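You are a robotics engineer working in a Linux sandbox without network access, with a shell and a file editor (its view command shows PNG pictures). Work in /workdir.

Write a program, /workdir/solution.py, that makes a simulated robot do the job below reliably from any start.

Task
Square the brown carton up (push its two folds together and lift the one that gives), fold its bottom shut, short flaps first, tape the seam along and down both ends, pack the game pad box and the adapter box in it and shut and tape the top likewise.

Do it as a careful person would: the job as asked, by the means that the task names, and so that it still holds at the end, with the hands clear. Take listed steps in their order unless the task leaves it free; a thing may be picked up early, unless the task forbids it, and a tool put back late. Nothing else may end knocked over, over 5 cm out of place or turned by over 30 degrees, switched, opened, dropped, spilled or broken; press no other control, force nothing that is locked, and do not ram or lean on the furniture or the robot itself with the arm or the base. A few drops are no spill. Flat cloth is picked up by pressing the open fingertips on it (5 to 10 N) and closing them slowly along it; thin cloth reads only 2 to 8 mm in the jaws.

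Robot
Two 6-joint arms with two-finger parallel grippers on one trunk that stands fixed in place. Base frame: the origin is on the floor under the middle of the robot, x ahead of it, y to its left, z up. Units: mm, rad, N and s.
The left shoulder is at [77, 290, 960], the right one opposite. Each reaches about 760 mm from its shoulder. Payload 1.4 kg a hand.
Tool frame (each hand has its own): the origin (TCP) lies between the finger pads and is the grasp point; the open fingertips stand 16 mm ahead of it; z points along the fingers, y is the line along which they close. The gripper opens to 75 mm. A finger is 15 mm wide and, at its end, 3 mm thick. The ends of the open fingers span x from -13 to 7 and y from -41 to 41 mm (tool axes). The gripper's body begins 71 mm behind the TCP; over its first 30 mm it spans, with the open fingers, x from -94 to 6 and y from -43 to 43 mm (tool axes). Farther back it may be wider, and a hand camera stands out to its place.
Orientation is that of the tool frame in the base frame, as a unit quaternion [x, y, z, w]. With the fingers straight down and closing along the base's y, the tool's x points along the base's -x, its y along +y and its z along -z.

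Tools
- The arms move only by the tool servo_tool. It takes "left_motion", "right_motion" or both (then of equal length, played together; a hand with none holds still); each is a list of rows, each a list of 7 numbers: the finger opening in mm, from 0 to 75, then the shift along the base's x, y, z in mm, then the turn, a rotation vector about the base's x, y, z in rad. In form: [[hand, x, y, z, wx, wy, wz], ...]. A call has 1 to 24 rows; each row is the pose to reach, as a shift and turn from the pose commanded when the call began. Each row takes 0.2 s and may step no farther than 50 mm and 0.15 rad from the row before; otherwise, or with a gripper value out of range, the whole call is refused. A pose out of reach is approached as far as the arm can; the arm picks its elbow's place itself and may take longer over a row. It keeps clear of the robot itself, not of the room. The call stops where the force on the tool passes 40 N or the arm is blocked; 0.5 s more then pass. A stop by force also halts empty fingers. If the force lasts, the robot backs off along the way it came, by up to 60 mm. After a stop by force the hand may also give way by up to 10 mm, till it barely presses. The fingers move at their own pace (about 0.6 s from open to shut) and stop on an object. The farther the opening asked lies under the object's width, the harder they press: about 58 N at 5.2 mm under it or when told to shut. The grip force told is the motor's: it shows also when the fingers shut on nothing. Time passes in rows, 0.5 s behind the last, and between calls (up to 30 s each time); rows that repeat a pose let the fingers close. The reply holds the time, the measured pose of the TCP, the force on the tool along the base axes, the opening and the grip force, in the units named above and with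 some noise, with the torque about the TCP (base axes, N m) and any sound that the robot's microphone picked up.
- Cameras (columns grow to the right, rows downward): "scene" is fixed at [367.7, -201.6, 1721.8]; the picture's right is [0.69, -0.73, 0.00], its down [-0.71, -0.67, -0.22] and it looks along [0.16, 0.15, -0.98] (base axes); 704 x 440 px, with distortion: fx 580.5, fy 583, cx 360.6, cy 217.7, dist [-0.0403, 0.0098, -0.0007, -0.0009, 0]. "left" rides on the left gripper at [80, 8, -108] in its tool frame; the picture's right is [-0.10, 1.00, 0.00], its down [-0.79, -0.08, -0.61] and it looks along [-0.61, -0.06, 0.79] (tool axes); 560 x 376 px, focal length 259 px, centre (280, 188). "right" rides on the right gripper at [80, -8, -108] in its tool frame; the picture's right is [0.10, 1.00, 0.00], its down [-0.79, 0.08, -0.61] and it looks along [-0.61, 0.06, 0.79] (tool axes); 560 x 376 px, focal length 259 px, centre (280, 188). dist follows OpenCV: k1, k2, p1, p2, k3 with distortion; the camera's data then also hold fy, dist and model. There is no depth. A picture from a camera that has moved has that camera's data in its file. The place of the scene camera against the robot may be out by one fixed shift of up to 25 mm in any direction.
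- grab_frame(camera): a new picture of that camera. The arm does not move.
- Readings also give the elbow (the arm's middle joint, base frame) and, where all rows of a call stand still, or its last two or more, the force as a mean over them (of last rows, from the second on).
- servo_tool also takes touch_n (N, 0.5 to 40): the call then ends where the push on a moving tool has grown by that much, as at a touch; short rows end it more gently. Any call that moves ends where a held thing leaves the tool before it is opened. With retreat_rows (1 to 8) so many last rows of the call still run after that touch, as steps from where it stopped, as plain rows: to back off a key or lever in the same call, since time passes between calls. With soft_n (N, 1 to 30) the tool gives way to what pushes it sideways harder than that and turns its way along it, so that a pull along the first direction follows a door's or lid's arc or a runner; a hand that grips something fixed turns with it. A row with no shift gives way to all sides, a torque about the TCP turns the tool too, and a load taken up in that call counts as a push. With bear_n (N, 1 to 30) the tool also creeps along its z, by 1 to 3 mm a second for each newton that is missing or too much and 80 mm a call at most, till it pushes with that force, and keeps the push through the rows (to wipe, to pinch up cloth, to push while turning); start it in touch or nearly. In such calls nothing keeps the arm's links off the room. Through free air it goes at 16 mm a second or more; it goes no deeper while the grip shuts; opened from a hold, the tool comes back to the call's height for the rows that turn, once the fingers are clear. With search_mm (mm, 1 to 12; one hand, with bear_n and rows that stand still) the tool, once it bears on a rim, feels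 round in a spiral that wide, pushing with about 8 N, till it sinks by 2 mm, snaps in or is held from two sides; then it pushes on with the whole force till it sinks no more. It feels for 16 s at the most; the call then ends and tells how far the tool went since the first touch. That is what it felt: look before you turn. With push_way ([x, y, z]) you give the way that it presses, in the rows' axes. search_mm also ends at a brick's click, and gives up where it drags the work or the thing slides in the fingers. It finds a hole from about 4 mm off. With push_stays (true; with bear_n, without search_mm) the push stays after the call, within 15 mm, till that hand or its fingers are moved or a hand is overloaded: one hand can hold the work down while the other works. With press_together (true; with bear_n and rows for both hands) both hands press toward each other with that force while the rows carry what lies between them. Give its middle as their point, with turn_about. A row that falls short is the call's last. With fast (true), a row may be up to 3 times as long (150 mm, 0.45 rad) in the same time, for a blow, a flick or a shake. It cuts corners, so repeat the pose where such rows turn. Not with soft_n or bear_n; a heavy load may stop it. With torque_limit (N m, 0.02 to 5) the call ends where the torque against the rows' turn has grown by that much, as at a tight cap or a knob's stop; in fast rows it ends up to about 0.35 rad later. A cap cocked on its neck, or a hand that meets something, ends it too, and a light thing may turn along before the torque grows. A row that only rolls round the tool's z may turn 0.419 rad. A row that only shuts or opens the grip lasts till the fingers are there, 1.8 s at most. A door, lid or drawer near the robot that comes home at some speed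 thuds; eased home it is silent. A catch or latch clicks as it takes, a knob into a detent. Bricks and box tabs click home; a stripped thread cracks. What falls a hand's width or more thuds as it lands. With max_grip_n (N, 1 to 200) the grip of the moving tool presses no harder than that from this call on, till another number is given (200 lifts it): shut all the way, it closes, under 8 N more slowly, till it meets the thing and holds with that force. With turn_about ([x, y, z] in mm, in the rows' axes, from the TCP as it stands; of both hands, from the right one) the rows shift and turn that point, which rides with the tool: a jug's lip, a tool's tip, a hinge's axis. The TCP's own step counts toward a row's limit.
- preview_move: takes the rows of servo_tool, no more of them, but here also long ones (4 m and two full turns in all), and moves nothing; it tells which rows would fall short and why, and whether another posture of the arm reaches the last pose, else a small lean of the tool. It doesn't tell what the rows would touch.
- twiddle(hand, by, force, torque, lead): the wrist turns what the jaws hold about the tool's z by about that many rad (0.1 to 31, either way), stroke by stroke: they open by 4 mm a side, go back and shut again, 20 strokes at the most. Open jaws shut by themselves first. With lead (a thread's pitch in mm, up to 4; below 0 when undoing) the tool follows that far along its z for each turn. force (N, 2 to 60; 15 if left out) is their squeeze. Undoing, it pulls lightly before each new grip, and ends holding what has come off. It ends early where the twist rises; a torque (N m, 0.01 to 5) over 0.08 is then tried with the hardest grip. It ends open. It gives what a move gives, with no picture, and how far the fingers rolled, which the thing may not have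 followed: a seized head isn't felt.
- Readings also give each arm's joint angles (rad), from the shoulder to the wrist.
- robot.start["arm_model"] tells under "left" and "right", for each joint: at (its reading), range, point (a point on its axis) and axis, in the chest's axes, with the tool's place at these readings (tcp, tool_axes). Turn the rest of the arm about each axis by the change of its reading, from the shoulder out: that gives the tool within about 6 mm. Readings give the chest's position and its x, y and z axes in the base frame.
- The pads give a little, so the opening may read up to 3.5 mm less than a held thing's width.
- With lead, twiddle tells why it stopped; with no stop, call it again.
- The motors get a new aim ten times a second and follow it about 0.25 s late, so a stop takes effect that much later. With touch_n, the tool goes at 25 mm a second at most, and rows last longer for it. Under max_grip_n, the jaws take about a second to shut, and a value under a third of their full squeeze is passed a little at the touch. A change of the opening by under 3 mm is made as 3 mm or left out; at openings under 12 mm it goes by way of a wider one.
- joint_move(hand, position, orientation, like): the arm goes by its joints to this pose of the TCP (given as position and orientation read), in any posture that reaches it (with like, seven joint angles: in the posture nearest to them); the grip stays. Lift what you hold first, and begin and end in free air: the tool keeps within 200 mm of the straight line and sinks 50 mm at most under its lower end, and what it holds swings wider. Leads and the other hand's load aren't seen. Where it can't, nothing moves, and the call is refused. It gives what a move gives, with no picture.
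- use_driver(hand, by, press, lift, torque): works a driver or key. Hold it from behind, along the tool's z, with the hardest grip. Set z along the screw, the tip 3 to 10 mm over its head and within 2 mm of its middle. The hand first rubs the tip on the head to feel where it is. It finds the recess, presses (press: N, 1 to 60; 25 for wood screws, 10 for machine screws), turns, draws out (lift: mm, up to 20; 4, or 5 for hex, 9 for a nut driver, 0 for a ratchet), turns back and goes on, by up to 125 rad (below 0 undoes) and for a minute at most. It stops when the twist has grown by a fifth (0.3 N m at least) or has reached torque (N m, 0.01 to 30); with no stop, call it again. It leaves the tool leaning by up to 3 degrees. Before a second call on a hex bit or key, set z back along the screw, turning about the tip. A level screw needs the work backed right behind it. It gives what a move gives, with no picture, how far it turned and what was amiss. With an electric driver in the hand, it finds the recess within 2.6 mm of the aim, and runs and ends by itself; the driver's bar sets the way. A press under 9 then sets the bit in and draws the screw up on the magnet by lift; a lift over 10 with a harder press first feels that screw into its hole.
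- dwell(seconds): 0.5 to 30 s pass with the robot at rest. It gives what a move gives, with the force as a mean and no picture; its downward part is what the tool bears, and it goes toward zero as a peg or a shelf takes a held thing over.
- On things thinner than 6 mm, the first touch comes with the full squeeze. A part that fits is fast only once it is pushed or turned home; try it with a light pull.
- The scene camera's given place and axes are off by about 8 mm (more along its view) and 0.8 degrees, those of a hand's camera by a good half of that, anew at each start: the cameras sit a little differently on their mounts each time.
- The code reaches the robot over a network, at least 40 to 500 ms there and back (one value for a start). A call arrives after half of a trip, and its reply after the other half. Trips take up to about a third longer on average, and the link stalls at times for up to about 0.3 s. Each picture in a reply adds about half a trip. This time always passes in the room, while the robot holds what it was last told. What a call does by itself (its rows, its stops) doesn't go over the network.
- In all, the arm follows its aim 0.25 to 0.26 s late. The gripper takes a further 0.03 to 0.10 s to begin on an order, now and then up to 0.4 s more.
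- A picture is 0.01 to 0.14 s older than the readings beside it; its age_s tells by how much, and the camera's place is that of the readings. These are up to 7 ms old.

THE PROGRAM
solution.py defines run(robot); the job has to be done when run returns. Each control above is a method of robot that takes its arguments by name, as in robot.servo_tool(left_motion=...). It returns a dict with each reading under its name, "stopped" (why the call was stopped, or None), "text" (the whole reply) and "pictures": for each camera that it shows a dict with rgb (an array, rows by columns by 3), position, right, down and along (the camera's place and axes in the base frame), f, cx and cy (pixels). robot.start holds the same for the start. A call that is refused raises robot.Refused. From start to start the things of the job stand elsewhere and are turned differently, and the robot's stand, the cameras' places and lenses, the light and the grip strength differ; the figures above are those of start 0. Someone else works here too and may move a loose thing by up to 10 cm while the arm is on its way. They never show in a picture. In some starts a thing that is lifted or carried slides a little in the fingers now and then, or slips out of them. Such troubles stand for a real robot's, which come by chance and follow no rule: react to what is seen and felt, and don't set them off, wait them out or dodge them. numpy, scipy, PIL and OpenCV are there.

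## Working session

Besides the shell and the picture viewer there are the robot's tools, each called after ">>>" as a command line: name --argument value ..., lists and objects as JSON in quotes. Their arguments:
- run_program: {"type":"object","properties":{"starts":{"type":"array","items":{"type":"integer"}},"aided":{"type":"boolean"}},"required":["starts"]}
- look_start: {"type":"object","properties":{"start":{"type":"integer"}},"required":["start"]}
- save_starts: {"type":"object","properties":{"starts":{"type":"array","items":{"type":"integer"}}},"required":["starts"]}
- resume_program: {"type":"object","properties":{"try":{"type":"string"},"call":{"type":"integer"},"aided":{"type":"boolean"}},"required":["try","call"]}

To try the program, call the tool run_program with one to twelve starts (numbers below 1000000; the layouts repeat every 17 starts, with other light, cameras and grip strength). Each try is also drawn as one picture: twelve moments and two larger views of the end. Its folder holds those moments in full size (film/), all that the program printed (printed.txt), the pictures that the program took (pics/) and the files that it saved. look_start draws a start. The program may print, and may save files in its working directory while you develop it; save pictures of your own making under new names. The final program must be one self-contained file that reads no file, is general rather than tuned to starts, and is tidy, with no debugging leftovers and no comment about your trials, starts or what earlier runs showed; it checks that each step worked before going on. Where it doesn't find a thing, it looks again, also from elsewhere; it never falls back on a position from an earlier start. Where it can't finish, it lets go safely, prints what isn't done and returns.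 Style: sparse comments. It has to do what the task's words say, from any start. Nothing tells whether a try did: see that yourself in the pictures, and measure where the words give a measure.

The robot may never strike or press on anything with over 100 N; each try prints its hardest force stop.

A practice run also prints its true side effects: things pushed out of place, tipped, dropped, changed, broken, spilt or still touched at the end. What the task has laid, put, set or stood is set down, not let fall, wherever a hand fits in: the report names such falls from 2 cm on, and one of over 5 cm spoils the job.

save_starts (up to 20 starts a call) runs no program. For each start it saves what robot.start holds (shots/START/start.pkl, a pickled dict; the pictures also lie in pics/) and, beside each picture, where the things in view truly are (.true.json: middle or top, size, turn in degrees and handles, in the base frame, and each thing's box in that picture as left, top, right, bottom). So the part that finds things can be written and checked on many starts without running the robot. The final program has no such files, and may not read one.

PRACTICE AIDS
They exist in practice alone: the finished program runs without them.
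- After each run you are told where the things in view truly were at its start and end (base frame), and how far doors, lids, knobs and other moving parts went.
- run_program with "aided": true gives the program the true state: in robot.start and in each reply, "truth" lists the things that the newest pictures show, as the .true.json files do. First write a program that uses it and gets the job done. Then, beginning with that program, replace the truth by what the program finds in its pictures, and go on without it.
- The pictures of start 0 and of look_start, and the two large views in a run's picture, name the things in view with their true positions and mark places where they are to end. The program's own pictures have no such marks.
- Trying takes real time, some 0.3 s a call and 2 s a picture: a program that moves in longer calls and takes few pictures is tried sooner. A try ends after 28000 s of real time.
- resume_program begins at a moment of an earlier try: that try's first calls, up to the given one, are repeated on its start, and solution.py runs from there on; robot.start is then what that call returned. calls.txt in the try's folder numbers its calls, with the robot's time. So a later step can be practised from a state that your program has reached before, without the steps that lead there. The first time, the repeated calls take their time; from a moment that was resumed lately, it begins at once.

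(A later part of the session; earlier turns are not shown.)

```bash
cd /workdir; ls; wc -l prog/*.py src/*.py
```

```text
L
__pycache__
devlib.py
dr
dry.py
ed
lg
mk
mk.sh
mklib.sh
p
pics
prog
runs
shots
show.py
solution.py
src
start0
tmp
tools_montage.py
w
   130 prog/1_geometry.py
   328 prog/2_arm.py
   166 prog/3_see.py
   155 prog/4_things.py
   151 prog/5_job.py
   251 prog/6_square.py
   157 prog/7_flaps.py
   173 prog/8_tape.py
   112 prog/9_pack.py
    24 src/c1.py
   218 src/core.py
    48 src/dbg.py
    79 src/dev.py
    41 src/e1.py
    27 src/e10.py
    18 src/e11.py
    14 src/e12.py
    12 src/e13.py
     8 src/e14.py
    16 src/e15.py
    20 src/e16.py
     5 src/e17.py
    23 src/e18.py
    20 src/e19.py
    56 src/e2.py
    46 src/e20.py
    61 src/e21.py
    43 src/e22.py
    17 src/e3.py
    40 src/e4.py
    25 src/e5.py
    31 src/e6.py
    21 src/e7.py
    29 src/e8.py
    24 src/e9.py
    17 src/f0.py
    12 src/f1.py
    41 src/f2.py
     4 src/f3.py
    10 src/f4.py
    27 src/gun0.py
   160 src/see.py
     5 src/t1.py
    15 src/t2.py
     8 src/vis0.py
  2888 total
```

View /workdir/runs/058_start35/film.png

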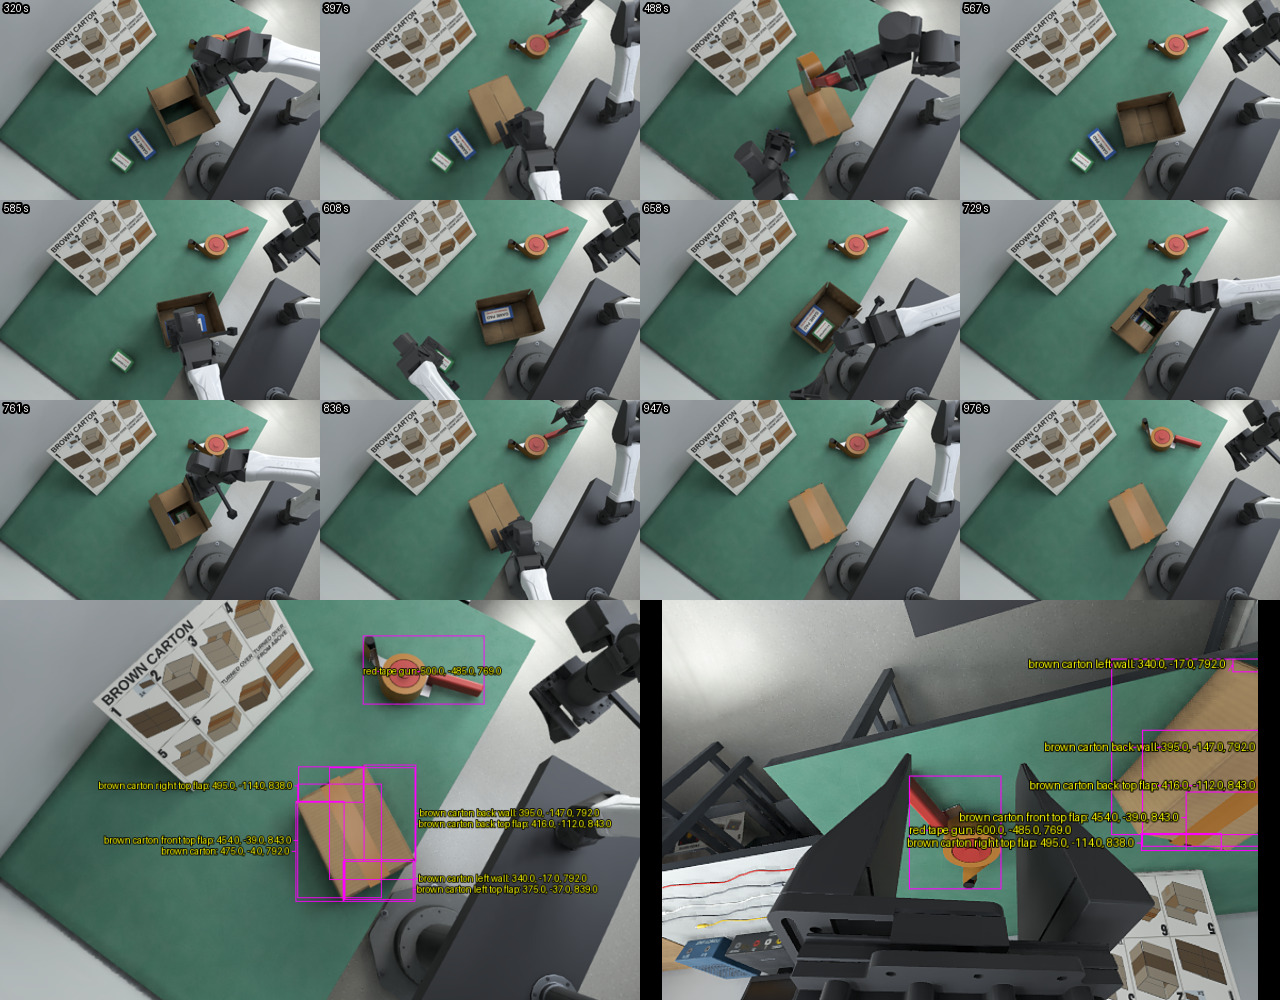

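```bash
cd /workdir; cat prog/1_geometry.py prog/2_arm.py
```

```text
"""Squares up a flat carton, shuts and tapes its bottom, packs two boxes in it, and shuts and tapes its top."""
import math
from functools import cache, partial
from itertools import product

import cv2
import numpy as np
from scipy.spatial.transform import Rotation

HANDS = ("left", "right")
SIDE = {"left": 1.0, "right": -1.0}
OTHER = {"left": "right", "right": "left"}
X, Y, Z = np.eye(3)
TABLE_Z = 740.0
rad = math.radians


class Failed(Exception):
    pass


class Stopped(Failed):
    pass


# ---------------------------------------------------------------- geometry

def vec(*a):
    return np.array(a, float)


def unit(v):
    v = np.asarray(v, float)
    return v / np.linalg.norm(v)


def sin(degrees):
    return math.sin(rad(degrees))


def cos(degrees):
    return math.cos(rad(degrees))


def rot(v):
    return cv2.Rodrigues(np.asarray(v, float))[0]


def spin(axis, degrees):
    return rot(axis * rad(degrees))


def rotvec(R):
    return Rotation.from_matrix(R).as_rotvec()


def pose(p=(0, 0, 0), R=np.eye(3)):
    T = np.eye(4)
    T[:3, :3], T[:3, 3] = R, p
    return T


def placed(x, y, yaw, z=TABLE_Z):
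    return pose((x, y, z), spin(Z, yaw))


def inv(T):
    return pose(-T[:3, :3].T @ T[:3, 3], T[:3, :3].T)


def at(T, p):
    return np.asarray(p, float) @ T[:3, :3].T + T[:3, 3]


def shifted(T, d):
    return pose(T[:3, 3] + d, T[:3, :3])


def nudged(T, d):
    """T moved by three shifts and three turns in its own axes."""
    return T @ pose(d[:3], rot(d[3:]))


def aim(z, x):
    """Tool axes with the fingers along z and the camera's side toward x."""
    z = unit(z)
    x = unit(np.asarray(x, float) - z * np.dot(x, z))
    return np.c_[x, np.cross(z, x), z]


def pointing(heading, pitch):
    """Tool axes with the fingers pitched down along a heading and the camera under them."""
    d = vec(cos(heading), sin(heading), 0)
    return aim(d * cos(pitch) - Z * sin(pitch), -d * sin(pitch) - Z * cos(pitch))


def blend(A, B, t):
    w = rotvec(B[:3, :3] @ A[:3, :3].T)
    return pose(A[:3, 3] + t * (B[:3, 3] - A[:3, 3]), rot(w * t) @ A[:3, :3])


def gap(A, B):
    turn = np.clip((np.sum(A[:3, :3] * B[:3, :3]) - 1) / 2, -1, 1)
    return np.linalg.norm(A[:3, 3] - B[:3, 3]), math.acos(turn)


def wrap(degrees, period=360):
    return (degrees + period / 2) % period - period / 2


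CORNERS = np.array([(i, j, k) for i in (0, 1) for j in (0, 1) for k in (0, 1)], float)
EDGES = np.array([(a, b) for a in range(8) for b in range(a) if a ^ b in (1, 2, 4)])


def block(origin, *sides):
    return origin + CORNERS @ np.array(sides, float)


def span(low, high):
    return vec(*low) + CORNERS * (vec(*high) - vec(*low))


def distances(points, blocks):
    """The signed distance from each point to the nearest block."""
    sides = blocks[:, [4, 2, 1]] - blocks[:, :1]
    size = np.linalg.norm(sides, axis=2)
    axes = (sides / size[..., None]).reshape(-1, 3)
    middle = (axes * np.repeat(blocks.mean(1), 3, 0)).sum(1)
    d = abs(points @ axes.T - middle).reshape(*points.shape[:-1], -1, 3) - size / 2
    return (np.linalg.norm(np.maximum(d, 0), axis=-1) + np.minimum(d.max(-1), 0)).min(-1)


# ---------------------------------------------------------------- arm model

UPPER, FORE, FORE_BEND, WRIST, TOOL = 264.0, 252.3, 0.2401, 74.0, vec(43.8, 0, 166.4)
LOW = vec(-2.583, -1.536, 0.47, -1.536, 0.035, -2.059)
HIGH = vec(3.019, 2.059, 3.054, 1.536, 3.107, 2.059)
GAIN = vec(80, 80, 80, 10, 10, 10)
FLEX = vec(0.002, 0.002, 0.002, 0.006, 0.01, 0.01)
GIVE = 1 / GAIN + FLEX
TIP = vec(-3, 0, 16)


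def joints_for(hand, T):
    """The joint angles for a tool pose; beyond the arm's length the third goes on falling below its limit."""
    s, R = SIDE[hand], T[:3, :3]
    w = T[:3, 3] - R @ TOOL - vec(60, 300 * s, 960)
    yaw = math.atan2(w[1], w[0])
    out, side = vec(math.cos(yaw), math.sin(yaw), 0), vec(-math.sin(yaw), math.cos(yaw), 0)
    pitch = math.atan2(R[:, 2] @ out, R[2, 2]) % (2 * math.pi)
    swing = math.asin(min(max(R[:, 2] @ side, -1), 1))
    r, h = w @ out - 20 - WRIST * math.sin(pitch), w[2] - WRIST * math.cos(pitch)
    c = (r * r + h * h - UPPER ** 2 - FORE ** 2) / (2 * UPPER * FORE)
    bend = math.acos(max(c, -1)) if c < 0.99 else 0.1415 - 3 * (c - 0.99)
    q2 = math.atan2(r, h) - math.atan2(FORE * math.sin(bend), UPPER + FORE * math.cos(bend))
    q3 = bend + FORE_BEND
    x0 = out * math.cos(pitch) - Z * math.sin(pitch)
    roll = math.atan2(-x0 @ R[:, 1], x0 @ R[:, 0])
    return vec(-s * yaw, q2, q3, pitch - q2 - q3, math.pi / 2 + s * swing, -s * roll)


def links_for(hand, q):
    """Shoulder, elbow, wrist and wrist centre, and the tool's pose, for one set of joint angles or many."""
    s = SIDE[hand]
    q = np.moveaxis(np.asarray(q, float), -1, 0)[..., None]
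    out, side = X * np.cos(q[0]) - s * Y * np.sin(q[0]), s * X * np.sin(q[0]) + Y * np.cos(q[0])
    pitch, swing, roll = q[1] + q[2] + q[3], s * (q[4] - math.pi / 2), -s * q[5]
    points = [vec(60, 300 * s, 960) + 20 * out]
    for length, a in ((UPPER, q[1]), (FORE, q[1] + q[2] - FORE_BEND), (WRIST, pitch)):
        points.append(points[-1] + length * (out * np.sin(a) + Z * np.cos(a)))
    ahead, x = out * np.sin(pitch) + Z * np.cos(pitch), out * np.cos(pitch) - Z * np.sin(pitch)
    y, z = side * np.cos(swing) - ahead * np.sin(swing), ahead * np.cos(swing) + side * np.sin(swing)
    T = np.zeros(out.shape[:-1] + (4, 4))
    T[..., :3, :3] = np.stack([x * np.cos(roll) + y * np.sin(roll), y * np.cos(roll) - x * np.sin(roll), z], -1)
    T[..., :3, 3], T[..., 3, 3] = points[-1] + T[..., :3, :3] @ TOOL, 1
    return np.stack(points, -2), T


def jacobian(hand, q, point=(0, 0, 0)):
    """How a point of the tool shifts (m) and how the tool turns with each joint."""
    T = links_for(hand, q + 1e-5 * np.eye(7, 6))[1]
    p = T[:, :3, :3] @ vec(*point) + T[:, :3, 3]
    turn = T[:6, :3, :3] @ T[6, :3, :3].T
    return np.c_[(p[:6] - p[6]) / 1000, turn[:, [2, 0, 1], [1, 2, 0]]].T / 1e-5


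def sag(hand, q):
    """How far the arm's own weight bends it beyond its readings."""
    P, T = links_for(hand, q)
    out = vec(math.cos(q[0]), -SIDE[hand] * math.sin(q[0]), 0)
    reach = np.vstack([(P[:3] + P[1:]) / 2, at(T, (-35, 0, -105))]) @ out
    torque = [vec(12.2, 8.4, 4.5, 9.5)[j:] @ (reach[j:] - P[j] @ out) / 1000 for j in range(3)]
    wrist = -9.5 * jacobian(hand, q, (-35, 0, -105))[2, 4]
    return vec(0, *torque, wrist, 0) * vec(0, 0.0021, 0.0006, 0.006, 0.011, 0)


def loaded(hand, T, *loads, torque=(0, 0, 0)):
    """The command under which the soft arm rests at T while it exerts these forces at these points of the tool."""
    q = joints_for(hand, T)
    wrench = np.r_[0, 0, 0, torque] + sum(np.r_[f, np.cross(T[:3, :3] @ p / 1000, f)] for f, p in loads)
    return links_for(hand, q + GIVE * (wrench @ jacobian(hand, q)))[1]


def tip_at(p, R):
    return pose(p - R @ TIP, R)


def backed(T, distance):
    return T @ pose((0, 0, -distance))


def leaned(hand, T, degrees):
    """T turned about the fingertips so that the wrist comes nearer to the shoulder."""
    tip = at(T, TIP)
    return tip_at(tip, spin(unit(np.cross(tip - vec(60, 300 * SIDE[hand], 0), Z)), degrees) @ T[:3, :3])


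def hand_balls(hand, width):
    """Balls (x, y, z, radius) that wrap the hand, in the tool's axes."""
    balls = [(-3 - 26 * t, s * (width / 2 + 2 + 8 * t), 11 - 72 * t, 6 + 15 * t) for t in (0, 0.2, 0.45, 0.7, 1)
             for s in (-1, 1)]
    balls += [(x, y, -88, 19) for x in (-77, -44, -11) for y in (-27, 0, 27)]
    balls += [(-44, 0, -125, 38), (-44, 0, -166, 42), (18, 0, -128, 12), (50, 4 * SIDE[hand], -124, 12)]
    return np.array(balls + [(87, 8 * SIDE[hand], -117, 21)])


ALONG_ARM = np.array([np.interp(np.r_[0.3:2.81:0.125], range(4), row) for row in np.eye(4)]).T


def arm_balls(hand, q, on_tool):
    """The middles and radii of balls that wrap the whole arm."""
    P, T = links_for(hand, q)
    tool = on_tool[:, :3] @ np.swapaxes(T[..., :3, :3], -1, -2) + T[..., None, :3, 3]
    return np.concatenate([ALONG_ARM @ P, tool], -2), np.r_[np.full(len(ALONG_ARM), 42.0), on_tool[:, 3]]


class Arm:
    """One arm. `now` and `aim` are true poses; `errors` hold what its readings and its camera's place are off by."""
    USUAL = np.r_[np.radians([0, -1.7, 0.5, 0, 0, 0]), 0, 0, -4, np.zeros(6)]
    SPREAD = np.r_[np.radians([0.8, 0.7, 0.8, 3, 2, 3]), 12, 10, 6, 4, 4, 8, np.radians([0.5, 0.5, 0.5])]

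    def __init__(self, hand):
        self.hand, self.errors, self.grip = hand, self.USUAL.copy(), 75.0
        self.read = self.sent = self.width = None
        self.carry()

    def carry(self, weight=0.0, middle=(0, 0, 0), balls=np.zeros((0, 4))):
        """Takes note of a load: its weight, its middle and balls that wrap it, in the tool's axes."""
        self.weight, self.middle, self.load = weight, vec(*middle), balls

    def bearing(self, q):
        """The joint torques that hold the load up."""
        return self.weight * jacobian(self.hand, q, self.middle)[2] if self.weight else 0.0

    def posture(self, bent=True):
        q = joints_for(self.hand, self.read)
        return q + sag(self.hand, q) - bent * FLEX * self.torque()

    def torque(self):
        return (joints_for(self.hand, self.sent) - joints_for(self.hand, self.read)) * GAIN

    def true(self, q, errors=None):
        errors = self.errors if errors is None else errors
        return shifted(links_for(self.hand, q + errors[:6])[1], errors[6:9])

    @property
    def now(self):
        return self.true(self.posture())

    @property
    def aim(self):
        q = joints_for(self.hand, self.sent)
        return self.true(q + sag(self.hand, q) - GIVE * self.bearing(q - GIVE * self.bearing(q)))

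    @property
    def tip(self):
        return at(self.now, TIP)

    def motor_angles(self, T):
        q = joints_for(self.hand, shifted(T, -self.errors[6:9])) - self.errors[:6]
        return q - sag(self.hand, q) + GIVE * self.bearing(q)

    def margin(self, *poses):
        """The least room (rad) that any joint has left at these poses."""
        q = np.array([self.motor_angles(T) for T in poses])
        return min((q - LOW).min(), (HIGH - q).min())

    def command(self, T):
        return links_for(self.hand, np.clip(self.motor_angles(T), LOW + 0.01, HIGH - 0.01))[1]

    def exerted(self, point=TIP):
        """The force that the hand exerts at this point of the tool, judged by how far the joints lag."""
        q, trust = joints_for(self.hand, self.now), vec(1, 1, 1, 4, 4, 4)
        lever = jacobian(self.hand, q, point)[:3].T
        return np.linalg.lstsq(lever * trust[:, None], (self.torque() - self.bearing(q)) * trust, rcond=None)[0]

    def balls(self, q, width=None):
        width = max(self.grip, self.width) if width is None else width
        return arm_balls(self.hand, q, np.vstack([hand_balls(self.hand, width), self.load]))


# ---------------------------------------------------------------- motion

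BODY = np.array([span((-400, -450, 797), (162, 450, 860)), span((-400, -100, 0), (-10, 100, 1700)),
                 span((10, -350, 800), (110, -250, 990)), span((10, 250, 800), (110, 350, 990))])


class Arms:
    def __init__(self, robot):
        self.robot, self.heard, self.chance = robot, [], np.random.default_rng(0)
        self.left, self.right = Arm("left"), Arm("right")
        self.take(robot.start)
        self.let_be()

    def __getitem__(self, hand):
        return getattr(self, hand)

    def let_be(self):
        for h in HANDS:
            self[h].sent = self[h].read

    def take(self, reply):
        for line in reply.get("text", "").split("\n"):
            if line.startswith("heard:"):
                self.heard += line[6:].replace(",", " ").split()
        for h in HANDS:
            if h + "_position" in reply:
                self[h].read = pose(reply[h + "_position"], Rotation.from_quat(reply[h + "_orientation"]).as_matrix())
                self[h].width = reply[h + "_grip_width"]
        return reply

    def wait(self, seconds):
        self.take(self.robot.dwell(seconds=seconds))

    def play(self, tracks, grip=None, **options):
        """Runs through lists of poses, one a row."""
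        for h, track in tracks.items():
            if self[h].margin(*track) < -0.12:
                raise Failed(f"the {h} hand does not reach that far")
        for h, width in (grip or {}).items():
            self[h].grip = width
        n = max(map(len, tracks.values()))
        tracks = {h: [self[h].command(T) for T in t + t[-1:] * (n - len(t))] for h, t in tracks.items()}
        tracks = split_long_rows({h: [self[h].sent] + t for h, t in tracks.items()})
        for i in range(0, max(map(len, tracks.values())), 24):
            rows = {}
            for h, track in tracks.items():
                A = self[h].sent
                rows[h + "_motion"] = [
                    np.r_[self[h].grip, T[:3, 3] - A[:3, 3], rotvec(T[:3, :3] @ A[:3, :3].T)].tolist()
                    for T in track[i:i + 24]]
            reply = self.take(self.robot.servo_tool(**rows, **options))
            stopped = reply["stopped"] or ("out of reach" if "out of reach" in reply["text"] else None)
            if stopped:
                self.let_be()
                raise Stopped(stopped)
            for h, track in tracks.items():
                self[h].sent = track[i:i + 24][-1]

    def go(self, step=15.0, turn=0.08, rest=0, grip=None, options=None, **ways):
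        """Moves each hand straight through its poses; the hands keep in step."""
        ways = {h: [self[h].aim] + (w if isinstance(w, list) else [w]) for h, w in ways.items()}
        legs = max(map(len, ways.values()))
        ways = {h: w + w[-1:] * (legs - len(w)) for h, w in ways.items()}
        tracks = {h: [] for h in ways}
        for k in range(1, legs):
            n = max(1, math.ceil(max(max(d / step, a / turn) for d, a in (gap(*w[k - 1:k + 1]) for w in ways.values()))))
            for h, w in ways.items():
                tracks[h] += [blend(w[k - 1], w[k], (i + 1) / n) for i in range(n)]
        self.play({h: t + t[-1:] * rest for h, t in tracks.items()}, grip, **(options or {}))

    def fingers(self, rest=3, options=None, **widths):
        self.play({h: [self[h].aim] * rest for h in widths}, widths, **(options or {}))

    def settle(self, **goals):
        """Takes up what the joints' friction leaves between the hands and their goals."""
        for _ in range(3):
            if all(np.linalg.norm(self[h].tip - at(T, TIP)) < 2 for h, T in goals.items()):
                break
            rest = {h: joints_for(h, T) - joints_for(h, self[h].now) for h, T in goals.items()}
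            self.play({h: [links_for(h, joints_for(h, self[h].aim) + np.clip(0.9 * d, -0.04, 0.04))[1]] * 2
                       for h, d in rest.items()})

    def room(self, hand, q, blocks, width=None):
        """For each posture, how far the arm stays from these blocks and how near it may come to the other arm."""
        middles, radii = self[hand].balls(q, width)
        other = self[OTHER[hand]]
        far, sizes = other.balls(joints_for(other.hand, other.now))
        apart = np.linalg.norm(middles[..., None, :] - far, axis=-1) - sizes - radii[:, None]
        body = distances(middles[..., 12:, :], BODY) - radii[12:]
        own = np.linalg.norm(middles[..., 21:, None, :] - middles[..., None, :5, :], axis=-1).min(-1) - radii[21:] - 32
        return np.stack([(distances(middles, blocks) - radii).min(-1), apart.min((-1, -2)) - 30,
                         np.minimum(body.min(-1), own.min(-1)) - 8], -1)

    def ease(self, hand, poses, blocks, width):
        """What the joints have left (rad) at these poses, or less where the arm comes near the blocks or the body."""
        q, motors = (np.array([angles(T) for T in poses]) for angles in (partial(joints_for, hand), self[hand].motor_angles))
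        room = min(self.room(hand, q, blocks, width)[:, 0].min(), self.room(hand, motors, BODY, width)[:, 2].min())
        return min((motors - LOW).min(), (HIGH - motors).min(), room / 150)

    def route(self, hand, goal, blocks, width):
        """A way through joint space that keeps clear of the blocks and of the robot, or None."""
        a, b = joints_for(hand, self[hand].aim), joints_for(hand, goal)
        ends = self.room(hand, np.array([a, b]), blocks, width)
        low, high = np.minimum(np.minimum(a, b), LOW + 0.12), np.maximum(np.maximum(a, b), HIGH - 0.12)
        best, shortest = None, np.inf
        for attempt in range(900):
            if best is not None and (attempt == 1 or attempt > 250):
                break
            share = np.sort(self.chance.uniform(0, 1, (min(attempt, 1 + attempt % 3), 1)), 0)
            noise = self.chance.normal(0, 1, (len(share), 6)) * vec(1, 1, 1, 1.5, 1.5, 1) * self.chance.uniform(0.03, 0.5)
            stops = np.vstack([a, np.clip(a + share * (b - a) + noise - vec(0, 1, 0, 0, 0, 0) * abs(noise[:, 1:2]),
                                          low, high), b])
            length = np.r_[0, np.cumsum(np.linalg.norm(np.diff(stops, axis=0) * (500, 500, 400, 280, 200, 110), axis=1))]
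            if length[-1] >= shortest:
                continue
            along = np.linspace(0, length[-1], int(length[-1] / 18) + 3)
            q = np.array([np.interp(along, length, column) for column in stops.T]).T
            gain = 0.15 if attempt < 300 else 0.04
            need = np.minimum(np.minimum(ends[0] + gain * along[:, None], ends[1] + gain * along[::-1, None]) - 1, 25)
            if all((self.room(hand, q[k::4], blocks, width) >= need[k::4]).all() for k in (1, 0, 2, 3)[:len(q)]):
                best, shortest = q, length[-1]
        return best

    def travel(self, blocks, grip=None, speed=1.0, **goals):
        """Brings the hands to their goals through free air, one after the other."""
        waiting, grip = list(goals), grip or {}
        for _ in range(4 * len(goals)):
            h = waiting.pop(0)
            width = max(self[h].width, grip.get(h, 0))
            way = self.route(h, goals[h], blocks, width)
            try:
                if way is None:
                    waiting.append(h)
                else:
                    self.play({h: evenly(links_for(h, way)[1], 42 * speed, 0.13 * speed)}, {h: grip.get(h, self[h].grip)})
            except self.robot.Refused:
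                waiting.append(h)
            if not waiting:
                return
        raise Failed(f"no free way for the {waiting[0]} hand")


def evenly(poses, step, turn):
    """Rows of even length along a list of poses."""
    along = np.cumsum([0] + [max(d / step, a / turn, 1e-6) for d, a in map(gap, poses, poses[1:])])
    places = np.interp(np.linspace(0, along[-1], math.ceil(along[-1]) + 1)[1:], along, range(len(poses)))
    return [blend(poses[int(t)], poses[min(int(t) + 1, len(poses) - 1)], t % 1) for t in places]


def split_long_rows(tracks):
    """The rows after the first of each track, with rows put in where a step is longer than the robot takes."""
    rows = {h: [] for h in tracks}
    for k in range(1, max(map(len, tracks.values()))):
        n = max(1, math.ceil(max(max(d / 48, a / 0.145) for d, a in (gap(*t[k - 1:k + 1]) for t in tracks.values()))))
        for h, t in tracks.items():
            rows[h] += [blend(t[k - 1], t[k], (i + 1) / n) for i in range(n)]
    return rows
```

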